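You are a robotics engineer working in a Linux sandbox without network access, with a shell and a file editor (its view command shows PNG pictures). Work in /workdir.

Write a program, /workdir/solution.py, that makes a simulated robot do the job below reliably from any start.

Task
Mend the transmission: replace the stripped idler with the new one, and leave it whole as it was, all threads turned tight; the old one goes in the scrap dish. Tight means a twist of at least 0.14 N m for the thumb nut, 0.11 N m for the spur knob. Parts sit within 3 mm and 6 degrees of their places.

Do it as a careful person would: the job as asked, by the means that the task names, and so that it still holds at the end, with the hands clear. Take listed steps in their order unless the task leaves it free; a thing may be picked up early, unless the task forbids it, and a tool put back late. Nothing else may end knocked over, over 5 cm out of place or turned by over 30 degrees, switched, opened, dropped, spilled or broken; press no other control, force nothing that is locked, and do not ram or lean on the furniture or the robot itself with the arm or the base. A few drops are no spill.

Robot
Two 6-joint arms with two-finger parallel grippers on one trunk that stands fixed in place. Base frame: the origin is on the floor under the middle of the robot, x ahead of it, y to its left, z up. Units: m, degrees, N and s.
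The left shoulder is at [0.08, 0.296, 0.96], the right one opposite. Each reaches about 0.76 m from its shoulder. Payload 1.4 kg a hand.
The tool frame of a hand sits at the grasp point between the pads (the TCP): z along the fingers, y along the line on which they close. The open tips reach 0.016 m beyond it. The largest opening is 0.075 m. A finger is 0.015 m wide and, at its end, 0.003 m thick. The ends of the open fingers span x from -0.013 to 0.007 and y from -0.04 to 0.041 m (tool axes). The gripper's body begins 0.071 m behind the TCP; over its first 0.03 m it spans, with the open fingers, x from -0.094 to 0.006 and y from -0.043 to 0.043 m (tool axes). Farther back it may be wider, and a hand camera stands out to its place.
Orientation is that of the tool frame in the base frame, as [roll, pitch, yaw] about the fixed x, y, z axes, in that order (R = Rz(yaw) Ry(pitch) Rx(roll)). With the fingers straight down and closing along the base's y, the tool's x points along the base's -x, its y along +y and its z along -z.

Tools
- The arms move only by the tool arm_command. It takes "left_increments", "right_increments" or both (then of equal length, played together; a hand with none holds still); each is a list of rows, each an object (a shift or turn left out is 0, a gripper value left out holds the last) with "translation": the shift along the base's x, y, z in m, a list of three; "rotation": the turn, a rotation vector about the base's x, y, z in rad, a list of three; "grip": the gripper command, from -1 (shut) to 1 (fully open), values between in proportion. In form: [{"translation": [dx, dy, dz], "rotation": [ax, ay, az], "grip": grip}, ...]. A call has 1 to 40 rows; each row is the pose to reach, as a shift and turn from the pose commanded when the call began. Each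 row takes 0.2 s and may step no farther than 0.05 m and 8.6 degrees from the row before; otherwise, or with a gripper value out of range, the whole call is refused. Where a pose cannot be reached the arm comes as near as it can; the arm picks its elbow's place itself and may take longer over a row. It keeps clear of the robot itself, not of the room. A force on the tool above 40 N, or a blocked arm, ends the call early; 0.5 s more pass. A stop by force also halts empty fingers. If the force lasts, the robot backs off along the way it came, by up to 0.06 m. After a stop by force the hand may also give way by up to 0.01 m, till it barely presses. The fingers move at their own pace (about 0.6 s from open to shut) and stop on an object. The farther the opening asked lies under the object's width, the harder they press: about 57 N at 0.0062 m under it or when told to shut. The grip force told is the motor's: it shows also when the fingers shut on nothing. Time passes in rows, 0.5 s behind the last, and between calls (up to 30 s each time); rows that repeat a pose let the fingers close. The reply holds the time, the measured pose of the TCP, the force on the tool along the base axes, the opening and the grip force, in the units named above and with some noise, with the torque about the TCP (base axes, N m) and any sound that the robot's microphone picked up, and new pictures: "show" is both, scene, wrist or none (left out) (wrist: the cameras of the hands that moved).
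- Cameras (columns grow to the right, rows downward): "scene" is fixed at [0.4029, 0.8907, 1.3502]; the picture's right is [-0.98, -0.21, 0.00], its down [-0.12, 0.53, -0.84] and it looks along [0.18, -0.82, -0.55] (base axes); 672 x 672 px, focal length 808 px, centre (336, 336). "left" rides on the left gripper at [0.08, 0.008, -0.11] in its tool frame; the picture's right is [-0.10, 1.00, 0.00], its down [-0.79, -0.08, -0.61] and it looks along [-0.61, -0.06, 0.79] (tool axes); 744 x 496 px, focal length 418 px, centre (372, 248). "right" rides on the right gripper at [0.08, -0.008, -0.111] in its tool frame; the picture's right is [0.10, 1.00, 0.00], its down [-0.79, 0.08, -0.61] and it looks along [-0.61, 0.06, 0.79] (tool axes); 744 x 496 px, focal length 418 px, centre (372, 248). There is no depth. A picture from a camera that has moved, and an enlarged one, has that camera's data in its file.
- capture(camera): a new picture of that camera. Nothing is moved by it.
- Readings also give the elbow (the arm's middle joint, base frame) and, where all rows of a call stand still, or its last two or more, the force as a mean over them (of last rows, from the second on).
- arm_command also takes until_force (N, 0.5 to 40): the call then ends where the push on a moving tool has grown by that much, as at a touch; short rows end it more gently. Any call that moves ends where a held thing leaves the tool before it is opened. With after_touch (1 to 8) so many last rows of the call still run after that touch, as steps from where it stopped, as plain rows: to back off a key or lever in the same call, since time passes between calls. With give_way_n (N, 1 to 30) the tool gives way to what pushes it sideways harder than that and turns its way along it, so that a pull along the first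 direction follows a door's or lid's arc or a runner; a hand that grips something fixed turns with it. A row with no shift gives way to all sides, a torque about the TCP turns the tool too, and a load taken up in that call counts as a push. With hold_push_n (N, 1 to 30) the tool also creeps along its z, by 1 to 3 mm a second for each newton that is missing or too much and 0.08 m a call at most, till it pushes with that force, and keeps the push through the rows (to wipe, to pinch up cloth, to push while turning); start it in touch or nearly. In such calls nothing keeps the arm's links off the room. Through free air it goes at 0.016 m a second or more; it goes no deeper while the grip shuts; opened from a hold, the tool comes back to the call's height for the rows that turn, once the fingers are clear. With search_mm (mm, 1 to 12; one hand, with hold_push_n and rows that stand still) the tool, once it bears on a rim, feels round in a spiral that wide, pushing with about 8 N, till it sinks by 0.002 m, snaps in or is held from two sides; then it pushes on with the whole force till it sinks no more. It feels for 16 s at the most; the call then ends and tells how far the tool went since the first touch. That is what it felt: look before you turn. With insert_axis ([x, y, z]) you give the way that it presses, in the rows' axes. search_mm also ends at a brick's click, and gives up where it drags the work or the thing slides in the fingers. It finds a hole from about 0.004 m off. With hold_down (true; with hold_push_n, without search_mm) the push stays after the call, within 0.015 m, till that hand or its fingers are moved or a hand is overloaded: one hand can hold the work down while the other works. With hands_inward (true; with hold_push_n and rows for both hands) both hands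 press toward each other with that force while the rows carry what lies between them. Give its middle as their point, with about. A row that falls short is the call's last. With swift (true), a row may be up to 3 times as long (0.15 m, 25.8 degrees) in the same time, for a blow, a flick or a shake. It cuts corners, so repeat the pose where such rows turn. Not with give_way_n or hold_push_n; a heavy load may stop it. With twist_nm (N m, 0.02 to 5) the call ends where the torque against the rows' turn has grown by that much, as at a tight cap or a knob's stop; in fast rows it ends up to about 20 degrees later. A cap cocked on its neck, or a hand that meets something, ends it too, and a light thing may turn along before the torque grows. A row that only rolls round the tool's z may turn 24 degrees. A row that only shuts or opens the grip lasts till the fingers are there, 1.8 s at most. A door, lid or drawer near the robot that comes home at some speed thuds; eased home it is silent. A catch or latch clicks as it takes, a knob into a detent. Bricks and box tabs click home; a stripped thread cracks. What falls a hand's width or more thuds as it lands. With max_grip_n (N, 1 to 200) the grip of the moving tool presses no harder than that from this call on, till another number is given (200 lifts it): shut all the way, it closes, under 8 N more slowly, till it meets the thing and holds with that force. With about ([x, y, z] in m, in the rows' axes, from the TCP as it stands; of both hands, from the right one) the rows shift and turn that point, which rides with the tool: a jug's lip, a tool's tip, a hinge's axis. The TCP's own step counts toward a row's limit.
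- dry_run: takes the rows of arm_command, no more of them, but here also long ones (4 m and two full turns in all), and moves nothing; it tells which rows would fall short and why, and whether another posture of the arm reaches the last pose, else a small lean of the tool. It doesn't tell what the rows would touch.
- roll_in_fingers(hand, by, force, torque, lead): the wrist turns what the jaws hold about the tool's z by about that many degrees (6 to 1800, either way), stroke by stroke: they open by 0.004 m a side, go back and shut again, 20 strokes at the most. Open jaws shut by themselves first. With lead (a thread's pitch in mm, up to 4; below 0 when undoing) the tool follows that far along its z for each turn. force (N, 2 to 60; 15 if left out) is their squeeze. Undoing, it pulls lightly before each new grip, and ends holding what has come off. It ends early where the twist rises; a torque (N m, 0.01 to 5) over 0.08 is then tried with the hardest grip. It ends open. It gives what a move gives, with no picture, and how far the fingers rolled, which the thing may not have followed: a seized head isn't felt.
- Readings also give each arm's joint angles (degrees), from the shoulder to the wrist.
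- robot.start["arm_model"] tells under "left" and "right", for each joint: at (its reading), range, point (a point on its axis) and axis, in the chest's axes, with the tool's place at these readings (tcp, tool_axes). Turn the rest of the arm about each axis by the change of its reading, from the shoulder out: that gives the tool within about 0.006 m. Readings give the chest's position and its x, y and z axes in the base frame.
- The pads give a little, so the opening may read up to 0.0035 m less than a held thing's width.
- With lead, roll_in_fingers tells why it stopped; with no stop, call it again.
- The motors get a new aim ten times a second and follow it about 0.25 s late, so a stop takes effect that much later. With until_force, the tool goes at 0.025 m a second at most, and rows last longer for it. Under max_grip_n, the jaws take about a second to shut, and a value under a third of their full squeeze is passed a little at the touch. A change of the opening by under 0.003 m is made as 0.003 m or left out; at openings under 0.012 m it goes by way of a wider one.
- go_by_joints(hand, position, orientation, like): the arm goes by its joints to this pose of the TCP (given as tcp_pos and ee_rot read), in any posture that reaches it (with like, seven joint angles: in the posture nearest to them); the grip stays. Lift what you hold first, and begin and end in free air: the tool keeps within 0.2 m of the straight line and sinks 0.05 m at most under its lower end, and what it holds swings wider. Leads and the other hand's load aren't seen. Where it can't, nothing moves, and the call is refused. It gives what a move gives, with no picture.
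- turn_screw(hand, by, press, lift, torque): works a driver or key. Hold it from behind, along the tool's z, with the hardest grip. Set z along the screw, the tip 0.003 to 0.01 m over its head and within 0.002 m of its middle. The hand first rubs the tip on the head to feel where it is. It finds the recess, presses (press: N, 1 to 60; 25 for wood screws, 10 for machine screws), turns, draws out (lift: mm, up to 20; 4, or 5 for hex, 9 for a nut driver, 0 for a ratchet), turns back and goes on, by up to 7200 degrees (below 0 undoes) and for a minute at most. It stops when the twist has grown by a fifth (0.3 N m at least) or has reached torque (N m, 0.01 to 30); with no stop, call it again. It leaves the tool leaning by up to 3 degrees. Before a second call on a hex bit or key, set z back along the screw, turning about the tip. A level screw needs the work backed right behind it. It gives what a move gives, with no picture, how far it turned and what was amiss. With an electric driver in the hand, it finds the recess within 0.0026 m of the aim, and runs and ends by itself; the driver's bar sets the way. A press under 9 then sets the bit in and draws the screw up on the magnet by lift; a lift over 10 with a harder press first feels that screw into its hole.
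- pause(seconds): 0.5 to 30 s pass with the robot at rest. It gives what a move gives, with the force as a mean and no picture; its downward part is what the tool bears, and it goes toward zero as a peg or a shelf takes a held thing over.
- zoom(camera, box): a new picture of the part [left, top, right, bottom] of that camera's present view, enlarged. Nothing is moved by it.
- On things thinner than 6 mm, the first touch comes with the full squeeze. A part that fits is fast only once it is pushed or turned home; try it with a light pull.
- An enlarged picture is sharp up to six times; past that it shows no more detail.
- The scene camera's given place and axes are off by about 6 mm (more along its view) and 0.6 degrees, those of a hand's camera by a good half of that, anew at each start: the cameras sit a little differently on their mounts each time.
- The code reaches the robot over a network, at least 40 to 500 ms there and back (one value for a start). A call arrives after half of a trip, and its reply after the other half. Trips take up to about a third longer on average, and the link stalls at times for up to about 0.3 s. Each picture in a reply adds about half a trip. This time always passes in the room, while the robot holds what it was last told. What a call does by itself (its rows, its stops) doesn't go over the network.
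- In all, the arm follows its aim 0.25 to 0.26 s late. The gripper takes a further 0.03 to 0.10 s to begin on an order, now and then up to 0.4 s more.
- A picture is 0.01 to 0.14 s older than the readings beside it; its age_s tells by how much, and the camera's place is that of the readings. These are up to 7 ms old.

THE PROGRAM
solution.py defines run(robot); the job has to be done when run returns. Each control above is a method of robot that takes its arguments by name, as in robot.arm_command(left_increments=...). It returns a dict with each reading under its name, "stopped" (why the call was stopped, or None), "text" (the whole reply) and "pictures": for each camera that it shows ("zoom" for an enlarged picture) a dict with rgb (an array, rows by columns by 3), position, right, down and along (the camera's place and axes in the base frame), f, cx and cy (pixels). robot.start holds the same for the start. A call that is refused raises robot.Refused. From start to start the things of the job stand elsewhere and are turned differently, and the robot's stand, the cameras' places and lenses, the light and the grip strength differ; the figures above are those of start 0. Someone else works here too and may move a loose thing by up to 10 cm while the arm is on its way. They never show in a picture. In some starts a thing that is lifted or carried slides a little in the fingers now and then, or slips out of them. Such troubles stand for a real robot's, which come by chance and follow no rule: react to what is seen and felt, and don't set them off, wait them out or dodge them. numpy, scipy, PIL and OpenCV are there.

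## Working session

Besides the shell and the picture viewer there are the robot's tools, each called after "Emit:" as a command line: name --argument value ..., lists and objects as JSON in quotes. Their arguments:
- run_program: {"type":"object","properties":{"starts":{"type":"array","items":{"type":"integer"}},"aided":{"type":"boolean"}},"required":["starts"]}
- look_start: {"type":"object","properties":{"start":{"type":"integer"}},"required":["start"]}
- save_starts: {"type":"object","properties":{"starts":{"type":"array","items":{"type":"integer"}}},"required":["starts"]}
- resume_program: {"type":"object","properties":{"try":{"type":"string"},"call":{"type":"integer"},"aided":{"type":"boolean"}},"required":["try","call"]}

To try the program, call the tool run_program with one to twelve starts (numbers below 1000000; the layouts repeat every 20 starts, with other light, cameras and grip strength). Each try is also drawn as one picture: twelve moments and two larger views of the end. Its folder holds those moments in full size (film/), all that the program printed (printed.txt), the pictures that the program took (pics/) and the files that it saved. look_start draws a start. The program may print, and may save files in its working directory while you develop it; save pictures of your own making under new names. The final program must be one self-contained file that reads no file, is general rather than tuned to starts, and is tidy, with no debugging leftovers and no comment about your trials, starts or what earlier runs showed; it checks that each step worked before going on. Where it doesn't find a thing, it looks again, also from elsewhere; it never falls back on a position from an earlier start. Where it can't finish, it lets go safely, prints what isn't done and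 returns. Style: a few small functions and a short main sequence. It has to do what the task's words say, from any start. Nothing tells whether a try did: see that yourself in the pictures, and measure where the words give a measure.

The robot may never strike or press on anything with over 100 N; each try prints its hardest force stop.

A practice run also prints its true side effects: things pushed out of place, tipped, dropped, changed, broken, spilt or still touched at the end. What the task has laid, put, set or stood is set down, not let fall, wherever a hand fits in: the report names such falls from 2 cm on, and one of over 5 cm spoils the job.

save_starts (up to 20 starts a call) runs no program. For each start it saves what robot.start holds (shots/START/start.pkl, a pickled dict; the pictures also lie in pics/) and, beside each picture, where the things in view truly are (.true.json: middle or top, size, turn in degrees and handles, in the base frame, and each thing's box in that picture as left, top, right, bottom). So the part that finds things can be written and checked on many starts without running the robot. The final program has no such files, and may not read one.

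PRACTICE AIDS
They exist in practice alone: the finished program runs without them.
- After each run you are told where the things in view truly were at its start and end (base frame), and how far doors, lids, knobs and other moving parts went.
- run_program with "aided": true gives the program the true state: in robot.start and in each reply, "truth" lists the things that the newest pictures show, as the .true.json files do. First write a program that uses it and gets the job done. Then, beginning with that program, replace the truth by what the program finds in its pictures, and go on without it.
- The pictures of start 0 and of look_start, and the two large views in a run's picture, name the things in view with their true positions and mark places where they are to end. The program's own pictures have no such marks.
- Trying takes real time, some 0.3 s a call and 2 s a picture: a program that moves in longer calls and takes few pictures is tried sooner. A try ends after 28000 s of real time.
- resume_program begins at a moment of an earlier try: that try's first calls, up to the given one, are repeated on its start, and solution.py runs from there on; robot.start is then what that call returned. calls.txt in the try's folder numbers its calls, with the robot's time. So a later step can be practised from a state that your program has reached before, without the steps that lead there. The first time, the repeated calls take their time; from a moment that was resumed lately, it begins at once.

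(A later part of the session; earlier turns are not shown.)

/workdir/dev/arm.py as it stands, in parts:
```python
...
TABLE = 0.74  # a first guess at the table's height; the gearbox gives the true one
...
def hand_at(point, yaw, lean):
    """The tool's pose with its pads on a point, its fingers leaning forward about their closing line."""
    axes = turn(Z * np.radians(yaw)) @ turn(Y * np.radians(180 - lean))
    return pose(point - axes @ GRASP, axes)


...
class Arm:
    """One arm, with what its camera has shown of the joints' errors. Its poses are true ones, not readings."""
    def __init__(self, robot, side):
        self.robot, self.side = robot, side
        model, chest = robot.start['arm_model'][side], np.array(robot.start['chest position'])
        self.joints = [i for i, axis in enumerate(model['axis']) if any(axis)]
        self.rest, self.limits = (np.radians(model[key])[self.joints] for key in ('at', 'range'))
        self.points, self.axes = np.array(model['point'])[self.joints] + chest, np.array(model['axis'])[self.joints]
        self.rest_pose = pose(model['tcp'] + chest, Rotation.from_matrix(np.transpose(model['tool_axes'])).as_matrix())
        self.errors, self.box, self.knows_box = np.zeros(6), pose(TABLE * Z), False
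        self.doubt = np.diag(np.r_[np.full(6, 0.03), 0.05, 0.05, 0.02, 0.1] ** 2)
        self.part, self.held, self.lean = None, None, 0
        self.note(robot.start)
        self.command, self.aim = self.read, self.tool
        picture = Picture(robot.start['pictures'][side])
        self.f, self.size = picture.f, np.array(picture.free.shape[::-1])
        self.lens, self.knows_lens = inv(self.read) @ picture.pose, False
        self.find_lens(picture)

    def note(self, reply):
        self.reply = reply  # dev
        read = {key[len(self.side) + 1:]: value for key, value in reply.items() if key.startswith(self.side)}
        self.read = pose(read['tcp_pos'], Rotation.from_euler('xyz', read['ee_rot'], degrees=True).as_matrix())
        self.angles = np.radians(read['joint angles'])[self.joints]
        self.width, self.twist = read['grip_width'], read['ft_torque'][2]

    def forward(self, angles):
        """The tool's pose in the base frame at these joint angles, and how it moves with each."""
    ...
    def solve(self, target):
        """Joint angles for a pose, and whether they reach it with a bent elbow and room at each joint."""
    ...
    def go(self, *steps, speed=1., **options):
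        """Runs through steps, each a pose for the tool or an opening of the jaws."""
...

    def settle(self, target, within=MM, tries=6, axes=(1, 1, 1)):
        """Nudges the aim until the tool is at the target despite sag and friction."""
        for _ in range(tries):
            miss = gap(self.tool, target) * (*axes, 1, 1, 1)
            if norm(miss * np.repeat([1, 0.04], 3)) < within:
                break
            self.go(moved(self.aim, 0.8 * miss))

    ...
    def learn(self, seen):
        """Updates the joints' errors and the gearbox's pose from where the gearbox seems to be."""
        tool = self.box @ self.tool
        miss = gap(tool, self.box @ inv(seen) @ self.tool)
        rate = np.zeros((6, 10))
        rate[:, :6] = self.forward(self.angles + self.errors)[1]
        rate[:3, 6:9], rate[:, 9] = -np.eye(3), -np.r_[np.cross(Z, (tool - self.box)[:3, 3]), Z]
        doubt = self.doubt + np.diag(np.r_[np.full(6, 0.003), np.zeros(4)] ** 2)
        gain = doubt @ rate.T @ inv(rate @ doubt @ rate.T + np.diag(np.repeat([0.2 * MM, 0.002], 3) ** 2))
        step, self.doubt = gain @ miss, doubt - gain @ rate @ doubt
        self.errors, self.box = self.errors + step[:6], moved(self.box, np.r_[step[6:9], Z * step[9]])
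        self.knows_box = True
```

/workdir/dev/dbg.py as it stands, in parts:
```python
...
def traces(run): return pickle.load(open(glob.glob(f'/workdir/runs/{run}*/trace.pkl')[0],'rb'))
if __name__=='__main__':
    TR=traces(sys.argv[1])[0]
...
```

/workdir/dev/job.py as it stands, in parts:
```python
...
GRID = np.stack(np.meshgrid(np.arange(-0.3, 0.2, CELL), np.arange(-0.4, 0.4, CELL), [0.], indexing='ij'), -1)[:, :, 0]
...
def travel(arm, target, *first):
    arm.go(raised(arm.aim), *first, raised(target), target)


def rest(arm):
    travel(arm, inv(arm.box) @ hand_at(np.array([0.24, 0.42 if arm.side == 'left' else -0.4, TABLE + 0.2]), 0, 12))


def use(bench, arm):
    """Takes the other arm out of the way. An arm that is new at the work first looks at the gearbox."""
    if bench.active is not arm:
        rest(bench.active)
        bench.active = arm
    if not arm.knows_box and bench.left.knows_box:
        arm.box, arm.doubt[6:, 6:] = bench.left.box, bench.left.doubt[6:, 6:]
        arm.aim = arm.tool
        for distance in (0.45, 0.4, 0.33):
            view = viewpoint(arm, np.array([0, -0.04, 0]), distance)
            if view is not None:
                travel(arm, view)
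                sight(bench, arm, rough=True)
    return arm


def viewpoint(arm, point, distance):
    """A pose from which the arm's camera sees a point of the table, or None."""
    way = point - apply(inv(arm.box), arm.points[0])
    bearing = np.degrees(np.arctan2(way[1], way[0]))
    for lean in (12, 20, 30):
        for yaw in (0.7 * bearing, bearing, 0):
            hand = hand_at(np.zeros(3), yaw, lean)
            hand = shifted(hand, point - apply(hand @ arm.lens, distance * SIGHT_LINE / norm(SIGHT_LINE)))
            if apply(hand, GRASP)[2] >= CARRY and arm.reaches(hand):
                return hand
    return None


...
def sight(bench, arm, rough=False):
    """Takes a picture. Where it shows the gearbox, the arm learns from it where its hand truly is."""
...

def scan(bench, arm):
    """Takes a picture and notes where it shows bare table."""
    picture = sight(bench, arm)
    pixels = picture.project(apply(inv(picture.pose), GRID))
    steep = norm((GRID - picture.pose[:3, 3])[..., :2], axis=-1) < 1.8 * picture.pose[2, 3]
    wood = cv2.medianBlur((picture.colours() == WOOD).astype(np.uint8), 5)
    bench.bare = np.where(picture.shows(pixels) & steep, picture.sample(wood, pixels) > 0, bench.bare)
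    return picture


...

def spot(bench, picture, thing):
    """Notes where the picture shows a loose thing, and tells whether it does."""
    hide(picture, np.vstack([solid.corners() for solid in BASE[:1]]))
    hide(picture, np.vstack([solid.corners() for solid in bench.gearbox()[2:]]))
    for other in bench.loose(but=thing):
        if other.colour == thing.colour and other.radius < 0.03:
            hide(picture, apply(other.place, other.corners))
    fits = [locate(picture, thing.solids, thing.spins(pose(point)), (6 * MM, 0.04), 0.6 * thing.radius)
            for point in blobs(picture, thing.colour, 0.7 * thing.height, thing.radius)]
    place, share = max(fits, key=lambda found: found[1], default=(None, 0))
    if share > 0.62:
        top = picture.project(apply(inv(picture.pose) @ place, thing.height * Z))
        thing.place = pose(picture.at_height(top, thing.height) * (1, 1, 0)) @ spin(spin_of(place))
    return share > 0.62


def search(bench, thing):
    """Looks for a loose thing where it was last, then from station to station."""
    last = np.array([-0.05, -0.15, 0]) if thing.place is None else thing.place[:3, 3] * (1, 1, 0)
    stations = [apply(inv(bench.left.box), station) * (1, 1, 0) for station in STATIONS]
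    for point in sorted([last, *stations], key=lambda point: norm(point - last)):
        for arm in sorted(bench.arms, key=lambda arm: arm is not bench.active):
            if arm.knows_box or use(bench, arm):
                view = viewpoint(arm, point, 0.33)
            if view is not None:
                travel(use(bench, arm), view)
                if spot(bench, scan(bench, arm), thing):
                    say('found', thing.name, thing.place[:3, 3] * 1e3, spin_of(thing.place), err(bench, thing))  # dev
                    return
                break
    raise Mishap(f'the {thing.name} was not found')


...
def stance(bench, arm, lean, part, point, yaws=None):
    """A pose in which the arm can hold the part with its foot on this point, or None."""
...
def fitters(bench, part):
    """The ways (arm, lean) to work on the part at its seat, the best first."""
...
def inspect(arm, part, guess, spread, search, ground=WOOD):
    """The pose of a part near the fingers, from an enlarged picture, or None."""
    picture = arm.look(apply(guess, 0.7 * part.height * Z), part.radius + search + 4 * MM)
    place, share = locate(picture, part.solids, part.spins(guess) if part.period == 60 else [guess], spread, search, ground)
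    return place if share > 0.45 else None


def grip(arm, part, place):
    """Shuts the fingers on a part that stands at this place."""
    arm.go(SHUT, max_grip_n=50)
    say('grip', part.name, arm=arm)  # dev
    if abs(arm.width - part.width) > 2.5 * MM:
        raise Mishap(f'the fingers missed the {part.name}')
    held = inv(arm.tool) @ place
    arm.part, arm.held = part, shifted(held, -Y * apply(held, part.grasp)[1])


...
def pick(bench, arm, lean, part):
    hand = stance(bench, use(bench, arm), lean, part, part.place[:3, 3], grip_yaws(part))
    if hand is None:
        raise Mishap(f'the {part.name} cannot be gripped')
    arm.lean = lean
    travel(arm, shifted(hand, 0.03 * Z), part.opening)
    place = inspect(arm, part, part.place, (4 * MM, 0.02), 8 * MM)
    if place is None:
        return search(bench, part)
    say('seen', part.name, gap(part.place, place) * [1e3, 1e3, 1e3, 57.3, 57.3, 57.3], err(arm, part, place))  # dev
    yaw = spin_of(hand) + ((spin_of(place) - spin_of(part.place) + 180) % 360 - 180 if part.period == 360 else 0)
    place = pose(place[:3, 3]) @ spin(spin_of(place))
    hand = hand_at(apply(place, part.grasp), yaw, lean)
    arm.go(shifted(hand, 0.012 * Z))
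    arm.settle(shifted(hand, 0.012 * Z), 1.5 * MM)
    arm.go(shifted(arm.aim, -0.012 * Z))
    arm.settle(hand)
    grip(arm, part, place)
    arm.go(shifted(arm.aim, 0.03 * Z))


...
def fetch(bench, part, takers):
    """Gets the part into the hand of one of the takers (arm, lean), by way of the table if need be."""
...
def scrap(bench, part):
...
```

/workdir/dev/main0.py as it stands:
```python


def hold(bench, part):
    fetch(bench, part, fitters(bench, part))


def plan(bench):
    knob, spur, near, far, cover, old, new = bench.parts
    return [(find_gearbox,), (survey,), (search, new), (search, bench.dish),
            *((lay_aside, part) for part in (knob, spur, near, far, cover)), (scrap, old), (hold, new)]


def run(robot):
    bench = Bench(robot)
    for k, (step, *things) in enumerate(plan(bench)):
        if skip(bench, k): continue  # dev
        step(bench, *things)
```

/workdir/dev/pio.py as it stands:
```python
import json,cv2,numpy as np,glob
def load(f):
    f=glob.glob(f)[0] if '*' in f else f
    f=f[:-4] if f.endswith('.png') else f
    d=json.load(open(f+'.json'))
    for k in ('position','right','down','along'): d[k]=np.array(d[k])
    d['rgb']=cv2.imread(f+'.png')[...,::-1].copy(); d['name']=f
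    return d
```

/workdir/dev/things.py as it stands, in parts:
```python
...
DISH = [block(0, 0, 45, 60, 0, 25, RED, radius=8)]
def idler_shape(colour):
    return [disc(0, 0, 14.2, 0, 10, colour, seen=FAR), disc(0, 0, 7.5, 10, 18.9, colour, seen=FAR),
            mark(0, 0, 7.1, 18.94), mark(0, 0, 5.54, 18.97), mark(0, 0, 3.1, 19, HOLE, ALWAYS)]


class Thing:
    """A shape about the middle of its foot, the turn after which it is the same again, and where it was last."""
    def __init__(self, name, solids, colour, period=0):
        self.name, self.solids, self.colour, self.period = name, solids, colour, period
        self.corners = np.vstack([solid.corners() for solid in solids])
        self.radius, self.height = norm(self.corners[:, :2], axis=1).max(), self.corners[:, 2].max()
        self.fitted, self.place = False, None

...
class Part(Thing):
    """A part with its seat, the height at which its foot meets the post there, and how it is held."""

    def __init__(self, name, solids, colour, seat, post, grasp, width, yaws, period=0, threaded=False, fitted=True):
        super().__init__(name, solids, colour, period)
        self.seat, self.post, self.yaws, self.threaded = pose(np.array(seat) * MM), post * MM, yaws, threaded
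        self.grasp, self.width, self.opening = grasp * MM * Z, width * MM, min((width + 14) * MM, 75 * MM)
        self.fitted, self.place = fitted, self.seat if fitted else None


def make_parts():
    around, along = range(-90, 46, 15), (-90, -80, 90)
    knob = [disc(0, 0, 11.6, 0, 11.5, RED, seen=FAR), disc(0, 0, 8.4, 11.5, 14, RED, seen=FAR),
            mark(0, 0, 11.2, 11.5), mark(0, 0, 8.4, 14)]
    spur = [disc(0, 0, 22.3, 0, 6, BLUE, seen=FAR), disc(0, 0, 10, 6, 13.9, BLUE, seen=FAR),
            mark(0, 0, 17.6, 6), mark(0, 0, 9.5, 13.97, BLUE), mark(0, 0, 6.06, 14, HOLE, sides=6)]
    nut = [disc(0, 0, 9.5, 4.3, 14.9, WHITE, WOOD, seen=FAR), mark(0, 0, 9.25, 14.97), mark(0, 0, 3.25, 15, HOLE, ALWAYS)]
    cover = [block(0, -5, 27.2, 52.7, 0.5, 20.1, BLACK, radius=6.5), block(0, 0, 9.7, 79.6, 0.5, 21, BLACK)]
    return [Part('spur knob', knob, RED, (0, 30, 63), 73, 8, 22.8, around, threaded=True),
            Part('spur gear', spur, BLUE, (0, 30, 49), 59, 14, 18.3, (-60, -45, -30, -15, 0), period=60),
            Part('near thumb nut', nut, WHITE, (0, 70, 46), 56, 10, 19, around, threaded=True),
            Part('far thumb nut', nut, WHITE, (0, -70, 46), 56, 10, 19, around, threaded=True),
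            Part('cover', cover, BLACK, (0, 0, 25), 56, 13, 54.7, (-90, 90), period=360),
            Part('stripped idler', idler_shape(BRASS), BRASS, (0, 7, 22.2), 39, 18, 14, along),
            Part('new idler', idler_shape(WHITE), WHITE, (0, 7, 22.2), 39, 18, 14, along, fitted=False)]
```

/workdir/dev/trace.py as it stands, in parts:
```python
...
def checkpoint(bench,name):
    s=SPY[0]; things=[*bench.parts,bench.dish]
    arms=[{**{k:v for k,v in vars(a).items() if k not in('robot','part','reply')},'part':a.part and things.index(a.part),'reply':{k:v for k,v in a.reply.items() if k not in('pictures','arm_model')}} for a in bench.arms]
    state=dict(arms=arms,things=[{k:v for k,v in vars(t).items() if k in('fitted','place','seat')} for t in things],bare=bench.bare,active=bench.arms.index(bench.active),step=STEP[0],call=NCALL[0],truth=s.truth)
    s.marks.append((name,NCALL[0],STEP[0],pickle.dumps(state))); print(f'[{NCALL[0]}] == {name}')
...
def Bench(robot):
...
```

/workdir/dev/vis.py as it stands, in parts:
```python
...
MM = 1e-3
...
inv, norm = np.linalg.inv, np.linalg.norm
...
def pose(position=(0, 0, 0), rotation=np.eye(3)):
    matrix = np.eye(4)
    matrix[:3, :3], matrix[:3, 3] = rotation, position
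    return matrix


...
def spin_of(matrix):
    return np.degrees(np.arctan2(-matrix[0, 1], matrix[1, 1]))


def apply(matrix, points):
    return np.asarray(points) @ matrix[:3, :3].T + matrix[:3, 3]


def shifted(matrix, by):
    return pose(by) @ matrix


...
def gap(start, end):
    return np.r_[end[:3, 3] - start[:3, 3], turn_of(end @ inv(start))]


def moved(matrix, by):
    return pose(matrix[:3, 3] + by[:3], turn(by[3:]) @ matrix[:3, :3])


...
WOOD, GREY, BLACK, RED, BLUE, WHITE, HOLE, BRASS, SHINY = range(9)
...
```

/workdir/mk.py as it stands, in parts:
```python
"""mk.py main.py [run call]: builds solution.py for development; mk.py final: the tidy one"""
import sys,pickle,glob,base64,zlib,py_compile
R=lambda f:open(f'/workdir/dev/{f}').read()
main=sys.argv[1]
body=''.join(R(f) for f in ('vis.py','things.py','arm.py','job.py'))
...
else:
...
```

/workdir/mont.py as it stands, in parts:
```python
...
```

```bash
cd /workdir && cat dev/lagan.py; cat > dev/g2.py <<'E'
import sys; sys.path.insert(0,'/workdir/dev')
from dbg import *
TR,log,marks=traces(sys.argv[1])
a,b=int(sys.argv[2]),int(sys.argv[3])
st=pickle.loads(marks[0][3]); d=st['arms'][0]
A=Arm.__new__(Arm); vars(A).update(d); A.box=np.eye(4)
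cmd=A.command
def ik(T,q):
    for _ in range(20):
        t,J=A.forward(q); q=q+np.linalg.solve(J,gap(t,T))
    return q
pq=pc=None
for n,name,k,o in log:
    if 'left_tcp_pos' not in o: continue
    A.note(o)
    rows=k.get('left_increments',[])
    if rows: cmd=moved(cmd,np.r_[rows[-1]['translation'],rows[-1]['rotation']])
    qc=ik(cmd,A.angles); q=ik(A.read,A.angles)
    if a<=n<=b:
        print(n,name[:4],len(rows),'dcmd',np.degrees(qc-pc),'dq',np.degrees(q-pq),'lag',np.degrees(qc-q),'t',o['t'])
    pq,pc=q,qc
E
python3 dev/g2.py 010_start2 21 40; python3 dev/g2.py 010_start2 421 436; python3 dev/g2.py 010_start2 261 280
```

```text
import pickle,sys,types
exec(open('/workdir/dev/vis.py').read()); exec(open('/workdir/dev/arm.py').read())
np.set_printoptions(precision=2,suppress=True,linewidth=200)
TR,log=pickle.load(open('/workdir/runs/008_start18/trace.pkl','rb'))
start=pickle.load(open('/workdir/shots/18/start.pkl','rb'))
A=Arm(types.SimpleNamespace(start=start),'left')
print(np.degrees(A.limits).T)
cmd=A.read; qprev=None
for n,name,k,o in log:
    if name!='arm_command' or 'left_increments' not in k: continue
    r=k['left_increments'][-1]
    cmd=moved(cmd,np.r_[r['translation'],r['rotation']])
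    A.note(o)
    qr=A.solve(A.read)[0]; qc=A.solve(cmd)[0]
    if qprev is not None and (n<16 or 76<n<108 or n>222):
        print(n,len(k['left_increments']),'dcmd',np.degrees(qc-qprev[0]),'dact',np.degrees(qr-qprev[1]),'lag',np.degrees(qc-qr))
    qprev=qc,qr
22 arm_ 1 dcmd [ 0.09  1.03  1.53 -2.51  0.39 -0.08] dq [-0.04  0.91  1.76 -2.56 -0.04 -0.08] lag [ 0.2   0.36  0.41 -0.47 -0.1  -0.05] t 29.5
23 arm_ 1 dcmd [ 0.16  0.29  0.32 -0.37 -0.08 -0.04] dq [ 0.31  0.37  0.56 -0.49  0.13  0.08] lag [ 0.04  0.28  0.17 -0.36 -0.3  -0.16] t 30.3
24 arm_ 1 dcmd [ 0.    0.78  1.35 -2.13  0.    0.  ] dq [-0.02  0.67  1.26 -2.13 -0.02 -0.06] lag [ 0.06  0.38  0.26 -0.36 -0.28 -0.11] t 31.0
27 arm_ 1 dcmd [ 0.31 -0.04  0.22 -0.13 -0.08  0.04] dq [ 0.38 -0.02  0.45 -0.64 -0.24  0.03] lag [-0.01  0.36  0.04  0.15 -0.13 -0.1 ] t 32.4
28 arm_ 1 dcmd [-0.21  0.01 -0.23  0.44  0.06 -0.04] dq [-0.01 -0.01  0.26  0.16  0.04  0.06] lag [-0.21  0.38 -0.44  0.43 -0.1  -0.2 ] t 33.2
29 arm_ 1 dcmd [-0.2   0.03 -0.45  0.32  0.03 -0.08] dq [-0.3   0.39 -1.37  0.97 -0.1  -0.1 ] lag [-0.12  0.02  0.47 -0.22  0.02 -0.18] t 33.9
30 arm_ 1 dcmd [ 0.03 -0.27  0.62 -0.45  0.11 -0.01] dq [ 0.13 -0.09  0.22 -0.14  0.    0.03] lag [-0.22 -0.16  0.87 -0.54  0.13 -0.22] t 34.7
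31 arm_ 1 dcmd [-0.07 -0.2   0.44 -0.35  0.11 -0.03] dq [-0.13 -0.13  1.23 -0.87  0.23 -0.08] lag [-0.16 -0.23  0.09 -0.02  0.   -0.18] t 35.5
32 arm_ 1 dcmd [ 0.03 -0.11 -0.52  0.34 -0.08  0.03] dq [-0.03  0.05 -0.35  0.3  -0.1  -0.13] lag [-0.1  -0.39 -0.08  0.03  0.02 -0.02] t 36.2
33 arm_ 1 dcmd [ 0. -0. -0.  0.  0. -0.] dq [-0.03  0.04 -0.   -0.38  0.05 -0.11] lag [-0.07 -0.42 -0.08  0.41 -0.03  0.09] t 37.2
34 arm_ 17 dcmd [  4.45  -0.67   1.46  -2.2   37.35 137.1 ] dq [  4.    -0.93   1.75  -2.49  37.26 136.82] lag [ 0.38 -0.16 -0.36  0.7   0.07  0.36] t 41.2
35 arm_ 1 dcmd [-0.   -0.89 -1.62  2.51 -0.   -0.  ] dq [ 0.01  0.04 -0.37  0.69  0.02  0.21] lag [ 0.37 -1.09 -1.62  2.52  0.05  0.15] t 41.9
36 arm_ 20 dcmd [  -4.28    1.75   -0.11   -0.14  -37.38 -136.91] dq [  -3.88    0.55   -2.      2.59  -37.13 -136.66] lag [-0.03  0.11  0.27 -0.21 -0.2  -0.1 ] t 46.8
37 arm_ 1 dcmd [-0.02  0.1   0.2  -0.16 -0.16 -0.08] dq [ 0.02 -0.   -0.04 -0.07 -0.06 -0.04] lag [-0.08  0.21  0.51 -0.3  -0.3  -0.14] t 47.6
38 arm_ 1 dcmd [-0.04  0.1   0.23 -0.1  -0.12 -0.05] dq [ 0.04 -0.13  0.75 -0.5   0.06  0.  ] lag [-0.16  0.44 -0.01  0.09 -0.48 -0.19] t 48.4
39 arm_ 1 dcmd [ 0. -0.  0.  0.  0.  0.] dq [-0.04  0.3  -0.35  0.03  0.    0.07] lag [-0.13  0.14  0.34  0.07 -0.48 -0.26] t 49.3
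40 arm_ 17 dcmd [  4.35  -1.08   1.27  -2.05  37.66 137.04] dq [  3.91  -0.92   1.69  -2.31  37.51 136.38] lag [ 0.31 -0.02 -0.08  0.33 -0.34  0.4 ] t 53.3
421 arm_ 10 dcmd [-30.72  -3.27  19.13   5.55 -27.72 -84.19] dq [-30.63  -2.6   18.36   5.79 -26.98 -83.7 ] lag [ 0.05 -0.65  1.66 -0.71 -0.34 -0.32] t 714.8
423 arm_ 1 dcmd [-0.01  0.88  1.58 -2.41  0.2  -0.11] dq [ 0.2   1.08  1.01 -1.96  0.17 -0.12] lag [-0.15 -0.86  2.24 -1.16 -0.31 -0.3 ] t 715.7
424 arm_ 1 dcmd [-0.12 -0.65  1.73 -0.9  -0.25 -0.25] dq [-0.27 -0.15  1.53 -0.7  -0.41 -0.39] lag [-0.01 -1.36  2.44 -1.36 -0.15 -0.16] t 716.5
425 arm_ 1 dcmd [ 0.09 -0.56  0.55 -0.36  0.08  0.07] dq [ 0.19 -0.52  1.16 -0.82  0.09  0.05] lag [-0.11 -1.39  1.84 -0.9  -0.16 -0.14] t 717.4
426 arm_ 1 dcmd [-0.06 -0.15 -0.35  0.28  0.01  0.03] dq [-0.24 -0.35  0.    0.05 -0.07 -0.14] lag [ 0.06 -1.19  1.48 -0.67 -0.08  0.03] t 718.2
427 arm_ 1 dcmd [ 0.    0.97  1.   -1.97  0.    0.  ] dq [ 0.04  0.05  1.12 -1.79  0.07  0.04] lag [ 0.02 -0.27  1.36 -0.86 -0.15 -0.01] t 719.0
430 arm_ 1 dcmd [-0.    0.65  0.04 -0.21  0.19  0.12] dq [-0.03  0.36  0.42 -0.46  0.06  0.07] lag [ 0.05  0.01  0.98 -0.61 -0.03  0.05] t 720.1
431 arm_ 1 dcmd [ 0.08  0.47 -0.56  0.34  0.04  0.06] dq [ 0.15  0.93 -0.97  0.45 -0.08 -0.08] lag [-0.02 -0.45  1.39 -0.73  0.09  0.19] t 720.8
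432 arm_ 1 dcmd [-0.04 -0.28  0.23 -0.04  0.1   0.13] dq [-0.17 -0.05  0.09 -0.05  0.    0.03] lag [ 0.11 -0.68  1.53 -0.71  0.18  0.29] t 721.6
433 arm_ 1 dcmd [ 0.1  -0.23  0.13  0.02  0.09  0.11] dq [-0.01  0.01 -0.04  0.04 -0.   -0.02] lag [ 0.22 -0.92  1.7  -0.73  0.28  0.41] t 722.3
434 arm_ 1 dcmd [ 0.11 -0.24  0.16 -0.01  0.1   0.12] dq [ 0.06 -0.03  0.05 -0.01 -0.   -0.05] lag [ 0.27 -1.14  1.82 -0.73  0.38  0.57] t 723.1
435 arm_ 1 dcmd [ 0.06 -0.2   0.1   0.01  0.1   0.15] dq [ 0.05 -0.26  0.66 -0.46  0.21  0.46] lag [ 0.29 -1.08  1.26 -0.27  0.26  0.27] t 724.0
436 arm_ 1 dcmd [ 0.  0.  0. -0. -0.  0.] dq [ 0.04 -0.01  0.09 -0.12  0.25 -0.12] lag [ 0.25 -1.07  1.17 -0.14  0.01  0.39] t 724.9
261 arm_ 14 dcmd [  9.62  34.   -74.59  47.86 -22.55 -62.78] dq [  9.9   33.29 -75.44  48.38 -22.79 -62.13] lag [ 0.19 -0.68  1.67 -0.9  -0.35 -0.21] t 456.1
263 arm_ 1 dcmd [ 0.46  0.51  1.88 -2.54 -0.02  0.13] dq [ 0.28  0.35  1.85 -2.5  -0.25 -0.39] lag [ 0.37 -0.52  1.7  -0.94 -0.12  0.3 ] t 457.0
264 arm_ 1 dcmd [ 0.29 -0.38  1.3  -0.73 -0.1   0.25] dq [ 0.34  0.07  1.02 -0.65 -0.07  0.34] lag [ 0.32 -0.97  1.97 -1.02 -0.14  0.21] t 457.8
265 arm_ 1 dcmd [ 0.02 -0.45  0.48 -0.2  -0.03 -0.02] dq [ 0.04  0.04 -0.2   0.18 -0.01 -0.06] lag [ 0.29 -1.46  2.66 -1.4  -0.16  0.25] t 458.6
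266 arm_ 1 dcmd [-0.02 -0.48  0.65 -0.35 -0.02  0.02] dq [ 0.06 -0.44  1.31 -0.99  0.09 -0.08] lag [ 0.22 -1.5   2.   -0.76 -0.27  0.35] t 459.3
267 arm_ 1 dcmd [-0.06 -0.15 -0.34  0.41 -0.1   0.09] dq [ 0.03  0.    0.03  0.2  -0.04  0.13] lag [ 0.13 -1.65  1.63 -0.54 -0.33  0.31] t 460.1
268 arm_ 1 dcmd [-0.09 -0.17 -0.33  0.24 -0.06 -0.02] dq [ 0.06  0.07 -1.3   1.09 -0.03  0.01] lag [-0.02 -1.9   2.59 -1.4  -0.36  0.29] t 460.8
269 arm_ 1 dcmd [-0.14 -0.2   0.64 -0.6  -0.04 -0.02] dq [-0.22 -0.18  0.2  -0.16 -0.39  0.01] lag [ 0.06 -1.92  3.03 -1.84 -0.    0.26] t 461.6
270 arm_ 1 dcmd [ 0.    0.67  1.49 -2.15  0.    0.  ] dq [ 0.1  -0.05  1.23 -1.91  0.1   0.08] lag [-0.04 -1.2   3.28 -2.08 -0.11  0.17] t 462.4
273 arm_ 1 dcmd [-0.14  0.29  0.89 -0.64  0.45  0.1 ] dq [-0.19 -0.04  2.27 -1.64 -0.03  0.08] lag [ 0.   -0.87  1.9  -1.08  0.37  0.2 ] t 463.5
274 arm_ 1 dcmd [ 0.06  0.38 -0.92  0.59  0.33 -0.07] dq [ 0.1   0.04 -0.61  0.48  0.41  0.06] lag [-0.03 -0.53  1.6  -0.97  0.28  0.08] t 464.3
275 arm_ 1 dcmd [-0.02  0.36 -0.46  0.23 -0.01 -0.11] dq [-0.07 -0.04  0.14 -0.22 -0.04 -0.03] lag [ 0.02 -0.13  1.   -0.52  0.32 -0.01] t 465.0
276 arm_ 1 dcmd [ 0.04  0.4  -0.59  0.42  0.03 -0.09] dq [-0.07  0.62 -0.8   0.44  0.2  -0.05] lag [ 0.14 -0.35  1.22 -0.55  0.15 -0.05] t 465.8
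277 arm_ 1 dcmd [ 0.1  -0.1   0.07  0.05 -0.13 -0.05] dq [ 0.03  0.3  -0.5   0.47 -0.04 -0.15] lag [ 0.2  -0.75  1.78 -0.96  0.06  0.05] t 466.5
278 arm_ 1 dcmd [ 0.07 -0.32  0.44 -0.3  -0.1   0.07] dq [ 0.12 -0.23  0.74 -0.61  0.06  0.06] lag [ 0.16 -0.84  1.48 -0.65 -0.1   0.07] t 467.3
279 arm_ 1 dcmd [ 0.  0. -0.  0. -0.  0.] dq [-0.02  0.17 -0.31  0.19 -0.02 -0.13] lag [ 0.18 -1.01  1.79 -0.84 -0.08  0.2 ] t 468.3
280 arm_ 16 dcmd [  6.59   0.94  -2.22   1.47  44.32 122.09] dq [  6.35   0.28  -0.88   0.78  43.54 121.79] lag [ 0.42 -0.36  0.45 -0.15  0.7   0.5 ] t 472.1
```

```bash
cd /workdir && cat > dev/x1.py <<'E'


def run(robot):
    bench = Bench(robot)
    arm = bench.left
    rng = np.random.default_rng(1)
    def miss(t): return gap(t, arm.tool)[:3] * 1e3
    def joint_shake(arm, aim, amps):
        q = arm.solve(aim)[0]
        out = []
        for a in amps:
            T = arm.forward(q + np.radians(a) * np.array([.5, .6, .8, .8, .6, .6]) * (1, 1, 1, -1, 1, 1))[0]
            out.append(inv(arm.box) @ T)
        return out
    for name in ('nudge', 'again', 'diag', 'shake', 'slow', 'half'):
        print(name)
        for p, yaw in (((0, -70, 100), -45), ((0, 7, 100), -90), ((0, 70, 100), 20)):
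            t = hand_at(np.array(p) * MM, yaw, 25)
            arm.go(shifted(t, 0.025 * Z))
            arm.go(t)
            res = [miss(t)]
            for k in range(6):
                aim = moved(arm.aim, (0.5 if name == 'half' else 0.8) * gap(arm.tool, t))
                if name in ('nudge', 'half'): arm.go(aim)
                if name == 'again': arm.go(shifted(aim, 0.025 * Z), shifted(aim, 0.025 * Z), aim)
                if name == 'slow': arm.go(shifted(aim, 0.02 * Z), *[shifted(aim, z * Z) for z in np.linspace(0.02, 0, 7)])
                if name == 'diag':
                    up = shifted(aim, np.array([-0.01, 0.008, 0.02]))
                    arm.go(up, up, moved(up, gap(up, aim) / 2), aim)
                if name == 'shake': arm.go(*joint_shake(arm, aim, (1.5, 1.5, -1.1, -1.1, .8, .8, -.5, -.5, .25, .25)), aim)
                res.append(miss(t))
            print('  ', *res)
E
python3 mk.py x1.py 010_start2 418
```

```text
('step 9', 418, 9)
```

Emit:
resume_program --try "010_start2" --call 418 --aided true

```text
start 2: the program ran to its end; ended at 928 s after 144 calls; force stops 0; side effects: none; picture: runs/011_start2/film.png
truly, at the start (base frame, m): idler middle [0.333, -0.038, 0.749], turned -23.0 degrees; transmission cover middle [0.51, 0.102, 0.775], turned -90.0 degrees; spur gear middle [0.51, 0.132, 0.796], turned -90.0 degrees; thumb nut middle [0.51, 0.172, 0.793], turned -90.0 degrees; thumb nut middle [0.51, 0.032, 0.793], turned -90.0 degrees; spur knob middle [0.51, 0.132, 0.81], turned -90.0 degrees; gear scrap top [0.525, -0.21, 0.744], turned -91.0 degrees; scrap dish middle [0.525, -0.21, 0.752], turned -91.0 degrees
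truly, at the end (base frame, m): top gear middle [0.51, 0.132, 0.78], turned -90.0 degrees; output gear middle [0.51, 0.073, 0.771], turned -90.0 degrees; idler middle [0.333, -0.038, 0.749], turned -23.0 degrees; transmission cover middle [0.483, 0.314, 0.75], turned 0.0 degrees; spur gear middle [0.412, 0.095, 0.747], turned -45.0 degrees; thumb nut middle [0.393, 0.197, 0.747], turned -150.0 degrees; thumb nut middle [0.361, 0.135, 0.747], turned -120.0 degrees; spur knob middle [0.404, 0.152, 0.747], turned -146.0 degrees; stripped idler middle [0.51, 0.109, 0.771], turned -90.0 degrees; gear scrap top [0.525, -0.21, 0.744], turned -91.0 degrees; leaflet middle [0.761, 0.156, 0.873], turned -94.0 degrees; scrap dish middle [0.525, -0.21, 0.752], turned -91.0 degrees
nudge
   [2.5 0.9 4.1] [ 0.6  0.7 -1.2] [ 1.1 -0.7  0.1] [-0.3  0.5 -3. ] [-0.1  1.4 -2.4] [-0.1 -0.7 -0.4] [ 0.2 -0.8 -0.1]
   [ 3.9 -0.9  1.2] [ 0.8  1.  -2.6] [-1.4  0.9 -4.3] [-0.5  0.2  0. ] [0.2 0.9 0.4] [-0.3 -1.3  1.2] [ 0.1 -0.9 -0.4]
   [ 3.3 -0.   1.3] [-1.3  0.5 -4. ] [-1.3  0.3 -3.5] [-0.5 -0.   0. ] [ 0.1 -0.6  0.1] [ 0.5 -0.4  0.9] [-0.6  0.2  0.6]
again
   [2.9 1.3 1.1] [ 2.6 -1.   2. ] [-1.1 -1.2  1.6] [-0.3  0.8  2. ] [ 0.5  0.5 -2.4] [-1.5 -1.1 -2.3] [ 0.1 -0.3  1.6]
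   [1.2 0.2 4.5] [ 3.5 -1.5  2.1] [ 0.6 -1.2 -1.2] [-0.3 -0.2 -1.1] [-0.4  0.6  0.6] [ 0.5  0.3 -0.3] [-1.8  1.8 -4.6]
   [1.9 0.3 1.8] [ 0.4 -0.7  3.7] [ 2.5 -0.8  2.9] [ 0.5 -0.6 -0.4] [-0.1  0.2 -3. ] [0.5 0.3 0. ] [-0.4 -0.8  0.7]
diag
   [3.8 1.4 4.4] [-1.3  0.6 -1.3] [ 0.7  1.1 -1.4] [ 0.7 -0.9  0.9] [-1.8 -0.4 -1.1] [-0.3 -1.3  0.5] [-0.8  0.1 -1.3]
   [ 3.4 -0.9  4.9] [-0.   3.2 -2.6] [-0.2  0.3  0.4] [-1.3 -1.1 -0.1] [-1.   1.2 -1.9] [ 1.7 -1.   0.9] [ 0.  -0.7 -0.7]
   [2.7 0.6 1.7] [-1.5  1.2 -0.1] [ 0.1  0.5 -0.9] [-0.3  0.2 -0.9] [ 2.7 -0.9  1. ] [0.3 1.4 0.4] [-2.1  0.2 -2.4]
shake
   [5.  1.7 4.8] [-1.4 -0.5 -5.4] [-1.4 -0.9 -0. ] [ 0.1  1.1 -2.2] [ 0.2 -1.2  1.4] [ 1.  -1.3  1.5] [-0.1  1.8 -0.1]
   [4.5 0.8 2.6] [-0.5 -0.2 -3.5] [-1.3  0.2 -0.9] [ 1.2 -1.1  2.6] [1.8 0.9 0.6] [-1.3 -0.8 -0.9] [-1.4  1.4 -0.3]
   [ 3.7 -0.9  2. ] [-0.3  1.6 -2.6] [-0.4  0.3 -0.2] [ 2.  -1.2  1.8] [-1.5  1.8 -3.1] [ 0.  -0.  -0.2] [-0.6 -0.2 -0.9]
slow
   [3.3 3.8 2.4] [ 2.1 -1.4  1.8] [-0.3 -1.5  2.3] [-0.6 -0.7 -1.4] [ 0.9 -0.7  1. ] [-0.2 -0.2 -0.5] [-0.5  0.1  0.3]
   [ 3.3 -0.4  0.8] [0.2 0.8 0.5] [-0.3  1.3  0.8] [1.7 0.3 1.4] [-1.   0.4 -2.8] [ 0.6 -0.6  1.9] [-0.1 -0.   2. ]
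   [4.4 0.6 2.5] [-0.3 -0.1 -0.3] [-0.3  0.1  2.3] [ 1.5 -1.   0.9] [-0.8 -0.5 -0.8] [-0.   0.3 -0.4] [-0.1  0.3 -0. ]
half
   [3. 1. 3.] [2.4 0.7 2.7] [ 0.   0.7 -1.5] [ 0.2  0.5 -1.4] [ 0.7  0.2 -0.6] [ 0.5 -0.1  0.1] [-0.7  0.5 -1.8]
   [2.1 2.1 3.8] [0.9 1.3 0. ] [0.7 1.  0. ] [0.5 0.5 0.2] [ 0.5 -0.4  0.1] [ 1.5 -0.2  0.4] [ 0.9 -1.2 -0.7]
   [ 4.4 -1.3  1.4] [ 0.8 -0.3 -2.4] [ 0.8  0.1 -2.2] [-1.   0.4 -1.4] [-0.4  1.1 -0.8] [-0.4  0.9 -0.6] [-0.2  1.7 -0.7]
```

```bash
cd /workdir && python3 - <<'E'
import re
p='dev/things.py'; s=open(p).read()
s=s.replace('''    def __init__(self, name, solids, colour, seat, post, grasp, width, yaws, period=0, threaded=False, fitted=True):
        super().__init__(name, solids, colour, period)
        self.seat, self.post, self.yaws, self.threaded = pose(np.array(seat) * MM), post * MM, yaws, threaded
        self.grasp, self.width, self.opening = grasp * MM * Z, width * MM, min((width + 14) * MM, 75 * MM)
        self.fitted, self.place = fitted, self.seat if fitted else None
''','''    def __init__(self, name, solids, colour, seat, post, grasp, width, opening, yaws, period=0, kind=None, fitted=True):
        super().__init__(name, solids, colour, period)
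        self.seat, self.post, self.yaws = pose(np.array(seat) * MM), post * MM, yaws
        self.grasp, self.width, self.opening = grasp * MM * Z, width * MM, opening * MM
        self.threaded, self.is_gear = kind == 'thread', kind == 'gear'
        self.fitted, self.place = fitted, self.seat if fitted else None
''')
a=s.index("    return [Part('spur knob'")
s=s[:a]+'''    return [Part('spur knob', knob, RED, (0, 30, 63), 73, 8, 22.8, 37, around, kind='thread'),
            Part('spur gear', spur, BLUE, (0, 30, 49), 59, 12.7, 18.3, 32, (-60, -45, -30, -15, 0), 60, 'gear'),
            Part('near thumb nut', nut, WHITE, (0, 70, 46), 56, 10.5, 19, 33, around, kind='thread'),
            Part('far thumb nut', nut, WHITE, (0, -70, 46), 56, 10.5, 19, 33, around, kind='thread'),
            Part('cover', cover, BLACK, (0, 0, 25), 56, 13, 54.7, 69, (-90, 90), 360),
            Part('stripped idler', idler_shape(BRASS), BRASS, (0, 7, 22.2), 39, 16.7, 14, 22, along, kind='gear'),
            Part('new idler', idler_shape(WHITE), WHITE, (0, 7, 22.2), 39, 16.7, 14, 22, along, kind='gear', fitted=False)]
'''
open(p,'w').write(s)
p='dev/arm.py'; s=open(p).read()
s=s.replace('''    def settle(self, target, within=MM, tries=6, axes=(1, 1, 1)):''','''    def settle(self, target, within=MM, tries=12, axes=(1, 1, 0.6)):''')
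s=s.replace("self.go(moved(self.aim, 0.8 * miss))","self.go(moved(self.aim, 0.55 * gap(self.tool, target) * (*np.sign(axes), 1, 1, 1)))")
open(p,'w').write(s)
p='dev/job.py'; s=open(p).read()
s=s.replace('''    hand = hand_at(apply(place, part.grasp), yaw, lean)
    arm.go(shifted(hand, 0.012 * Z))
    arm.settle(shifted(hand, 0.012 * Z), 1.5 * MM)
    arm.go(shifted(arm.aim, -0.012 * Z))
    arm.settle(hand)
    grip(arm, part, place)
''','''    close_in(arm, part, hand_at(apply(place, part.grasp), yaw, lean))
    grip(arm, part, place)
''')
s=s.replace('''def grip(arm, part, place):''','''def close_in(arm, part, hand):
    """Lowers the open fingers about a part. On a gear their tips come to rest on its face."""
    above = shifted(hand, 0.013 * Z)
    arm.go(above)
    arm.settle(above, 1.3 * MM)
    arm.go(shifted(arm.aim, -0.013 * Z), speed=0.15)
    arm.settle(hand, axes=(1, 1, 0 if part.is_gear else 0.6))
    if part.is_gear:
        arm.go(shifted(arm.aim, -7 * MM * Z), speed=0.1)


def grip(arm, part, place):''')
s=s.replace('''    arm.go(shifted(hand, 0.012 * Z))
    arm.settle(shifted(hand, 0.012 * Z), 1.5 * MM)
    arm.go(shifted(arm.aim, -0.012 * Z))
    sight(bench, arm)
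    inspect(arm, part, part.place, (2 * MM, 0.02), 2 * MM, GREY)  # dev
    arm.settle(hand)
''','''    close_in(arm, part, hand)
''')
open(p,'w').write(s)
E
python3 mk.py main0.py 010_start2 418
```

```text
('step 9', 418, 9)
```

Emit:
resume_program --try "010_start2" --call 418 --aided true

```text
start 2: the program crashed; ended at 727 s after 15 calls; force stops 0; side effects: worn idler is still touched; picture: runs/012_start2/film.png
truly, at the start (base frame, m): idler middle [0.333, -0.038, 0.749], turned -23.0 degrees; transmission cover middle [0.51, 0.102, 0.775], turned -90.0 degrees; spur gear middle [0.51, 0.132, 0.796], turned -90.0 degrees; thumb nut middle [0.51, 0.172, 0.793], turned -90.0 degrees; thumb nut middle [0.51, 0.032, 0.793], turned -90.0 degrees; spur knob middle [0.51, 0.132, 0.81], turned -90.0 degrees; gear scrap top [0.525, -0.21, 0.744], turned -91.0 degrees; scrap dish middle [0.525, -0.21, 0.752], turned -91.0 degrees
truly, at the end (base frame, m): top gear middle [0.51, 0.132, 0.78], turned -90.0 degrees; output gear middle [0.51, 0.073, 0.771], turned -90.0 degrees; idler middle [0.333, -0.038, 0.749], turned -23.0 degrees; transmission cover middle [0.483, 0.314, 0.75], turned 0.0 degrees; spur gear middle [0.412, 0.095, 0.747], turned -45.0 degrees; thumb nut middle [0.393, 0.197, 0.747], turned -150.0 degrees; thumb nut middle [0.361, 0.135, 0.747], turned -120.0 degrees; spur knob middle [0.404, 0.152, 0.747], turned -146.0 degrees; stripped idler middle [0.507, 0.111, 0.83], turned -91.0 degrees; gear scrap top [0.525, -0.21, 0.744], turned -91.0 degrees; leaflet middle [0.761, 0.156, 0.873], turned -94.0 degrees; scrap dish middle [0.525, -0.21, 0.752], turned -91.0 degrees
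[418] == step 9
[420] #0 n1 f418 share 0.73 d [  8.  -10.8   0.3] [ 0.4  1.8 -0.3]
[420] found scrap dish [  19.6 -317.7    0. ] -0.3 err [ 4.6 -5.7  0.5] yaw -91.0 tilt 0
[420] take off stripped idler 20 [-90, -80]
[422] #1 n20 f418 share 0.95 d [ 0.5  1.4 -0.4] [ 0.1 -0.4  0. ]
[432] grip stripped idler | l t724 pads [-0.6  7.2 40.1] lag [ 3.6 -1.   4.6] -0.0 F [-0.1  0.4  2.2] Tz 0.05 w 13.9 sq 50.9
Traceback (most recent call last):
  File "solution.py", line 1004, in run
    try: _run(s)
         ~~~~^^^
  File "solution.py", line 938, in run
    step(bench, *things)
    ~~~~^^^^^^^^^^^^^^^^
  File "solution.py", line 920, in scrap
    arm = fetch(bench, part, [(arm, lean) for lean in LEANS for arm in bench.arms if reach(arm, lean) is not None])
  File "solution.py", line 896, in fetch
    park(bench, part, takers)
    ~~~~^^^^^^^^^^^^^^^^^^^^^
  File "solution.py", line 829, in park
    set_down(arm, *parking(bench, arm, part, takers))
                   ~~~~~~~^^^^^^^^^^^^^^^^^^^^^^^^^^
  File "solution.py", line 738, in parking
    raise Mishap(f'no room was found for the {part.name}')
<run_path>.Mishap: no room was found for the stripped idler
```

```bash
cd /workdir && cat >> dev/dbg.py <<'E'
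E
python3 - <<'E'
s=open('/workdir/dev/dbg.py').read()
s=s.replace("if __name__=='__main__':",'''def bench_of(run,call=None):
    marks=traces(run)[2]; R=pickle.loads([m for m in marks if call in (None,m[1])][-1][3])
    b=Bench.__new__(Bench); b.parts,b.dish=make_parts(),Thing('scrap dish',DISH,RED,period=180); things=[*b.parts,b.dish]
    for t,d in zip(things,R['things']): vars(t).update(d)
    b.arms=[]
    for d in R['arms']:
        a=Arm.__new__(Arm); vars(a).update(d); a.part=None if d['part'] is None else things[d['part']]; b.arms.append(a)
    b.left,b.right=b.arms; b.bare=R['bare']; b.active=b.arms[R['active']]
    return b
if __name__=='__main__':''')
open('/workdir/dev/dbg.py','w').write(s)
E
cat > dev/g3.py <<'E'
import sys,time; sys.path.insert(0,'/workdir/dev')
from dbg import *
b=bench_of('012_start2')
print(b.right.box[:3,3],b.right.knows_box,b.left.box[:3,3],spin_of(b.left.box))
b.right.box=b.left.box
part=b.parts[5]
for i in range(0,GRID.shape[0],4):
    row=''
    for j in range(GRID.shape[1]-1,-1,-2):
        row+='.' if b.bare[i,j] else '#'
    print(f'{GRID[i,0,0]:5.2f}',row)
for arm in b.arms:
  for lean in (10,20,30):
    print(arm.side,lean); t=time.time()
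    for x in np.arange(-0.3,0.1,0.04):
        print(f'{x:5.2f}',''.join('o' if stance(b,arm,lean,part,np.array([x,y,0])) is not None else '-' for y in np.arange(0.2,-0.4,-0.04)))
    print(time.time()-t)
E
python3 dev/g3.py
```

```text
[0.   0.   0.74] False [0.53 0.11 0.73] 1.594276764442383
-0.30 ################################################################################
-0.28 ####################################################################........####
-0.26 #################################################################...............
-0.24 ##########################################################.####.................
-0.22 #####################################.....##########............................
-0.20 #################################...............................................
-0.18 ###############.......................................##........................
-0.16 #############.........................................#.........................
-0.14 ############....................................................................
-0.12 ###########.....................................................................
-0.10 ##########......................................................................
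-0.08 ########........................................................................
-0.06 #####...........................................................................
-0.04 #.............................####################..............................
-0.02 ..............................#####################..............####......###..
 0.00 ..............................#####################..............###############
 0.02 ..............................#####################..............###############
 0.04 ..............................#.###################..............###############
 0.06 ...............................################...................##############
 0.08 ................................####..........#....................#############
 0.10 ..................#.............................................................
 0.12 ................####............................................................
 0.14 ..............######............................................................
 0.16 .............#######..............#####################.......................##
 0.18 ............############################################...................#####
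left 10
-0.30 oooooooooooo----
-0.26 oooooooooooo----
-0.22 oooooooooooo----
-0.18 oooooooo--o-----
-0.14 oooo-ooooo------
-0.10 -ooo--ooo-------
-0.06 -ooooooo--------
-0.02 -oo-------------
 0.02 -oo-------------
 0.06 ----------------
8.78650712966919
left 20
-0.30 oooooooooooooo--
-0.26 ooooooooooooo---
-0.22 ooooooooooooo---
-0.18 oooooooo-ooo----
-0.14 oooo-ooooooo----
-0.10 -ooo--ooooo-----
-0.06 -ooooooooo------
-0.02 -oo-------------
 0.02 -oo-------------
 0.06 ooooo-----------
7.187436103820801
left 30
-0.30 ooooooooooooooo-
-0.26 oooooooooooooo--
-0.22 oooooooooooooo--
-0.18 oooooooo-ooooo--
-0.14 oooo-oooooooo---
-0.10 -ooo--oooooo----
-0.06 -oooooooooo-----
-0.02 -oo-----oo------
 0.02 -oo-------------
 0.06 -ooooo-o--------
5.773500680923462
right 10
-0.30 ----oooooooooooo
-0.26 ----oooooooooooo
-0.22 -----ooooooooooo
-0.18 -----oooo-oooooo
-0.14 ------oooooooooo
-0.10 -------ooooooooo
-0.06 --------oooooooo
-0.02 ----------oo---o
 0.02 ---------------o
 0.06 ----------------
7.681207895278931
right 20
-0.30 ---ooooooooooooo
-0.26 ---ooooooooooooo
-0.22 ---ooooooooooooo
-0.18 ----ooooo-oooooo
-0.14 -----ooooooooooo
-0.10 ------oooooooooo
-0.06 -------ooooooooo
-0.02 --------ooo----o
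 0.02 ----------o----o
 0.06 ---------------o
6.86834716796875
right 30
-0.30 -ooooooooooooooo
-0.26 --oooooooooooooo
-0.22 --oooooooooooooo
-0.18 ---oooooo-oooooo
-0.14 ---o-ooooooooooo
-0.10 ------oooooooooo
-0.06 -----ooooooooooo
-0.02 --------ooo----o
 0.02 --------ooo----o
 0.06 ---------oo----o
5.599372625350952
```

```bash
cd /workdir && python3 - <<'E'
p='dev/job.py'; s=open(p).read()
a=s.index('def use(bench, arm):'); b=s.index('def viewpoint(')
s=s[:a]+'''def use(bench, arm):
    """Takes the other arm out of the way."""
    if bench.active is not arm:
        rest(bench.active)
        bench.active = arm
    return arm


'''+s[b:]
s=s.replace('''def scan(bench, arm):
    """Takes a picture and notes where it shows bare table."""
    picture = sight(bench, arm)''','''def scan(bench, arm, rough=False):
    """Takes a picture and notes where it shows bare table."""
    picture = sight(bench, arm, rough)''')
s=s.replace('''def spot(bench, picture, thing):''','''def survey_right(bench):
    """Shows the gearbox to the right arm."""
    arm = use(bench, bench.right)
    arm.box, arm.doubt[6:, 6:] = bench.left.box, bench.left.doubt[6:, 6:]
    arm.aim = arm.tool
    for distance in (0.5, 0.42, 0.34, 0.26):
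        view = viewpoint(arm, np.array([0, -0.04, 0]), distance)
        if view is not None:
            travel(arm, view)
            scan(bench, arm, rough=True)


def spot(bench, picture, thing):''')
s=s.replace('''            if arm.knows_box or use(bench, arm):
                view = viewpoint(arm, point, 0.33)
''','''            view = viewpoint(arm, point, 0.33)
''')
open(p,'w').write(s)
p='dev/arm.py'; s=open(p).read()
s=s.replace("self.errors, self.box, self.knows_box = np.zeros(6), pose(TABLE * Z), False","self.errors, self.box = np.zeros(6), pose(TABLE * Z)").replace("        self.knows_box = True\n","")
open(p,'w').write(s)
p='dev/main0.py'; s=open(p).read()
s=s.replace("(survey,), ","(survey,), (survey_right,), ")
open(p,'w').write(s)
E
cat > dev/x2.py <<'E'


def run(robot):
    bench = Bench(robot)
    knob, spur, near, far, cover, old, new = bench.parts
    survey_right(bench)
    checkpoint(bench, 'a')
    scrap(bench, old)
    checkpoint(bench, 'b')
    fetch(bench, new, fitters(bench, new))
E
python3 mk.py x2.py 010_start2 418
```

```text
('step 9', 418, 9)
```

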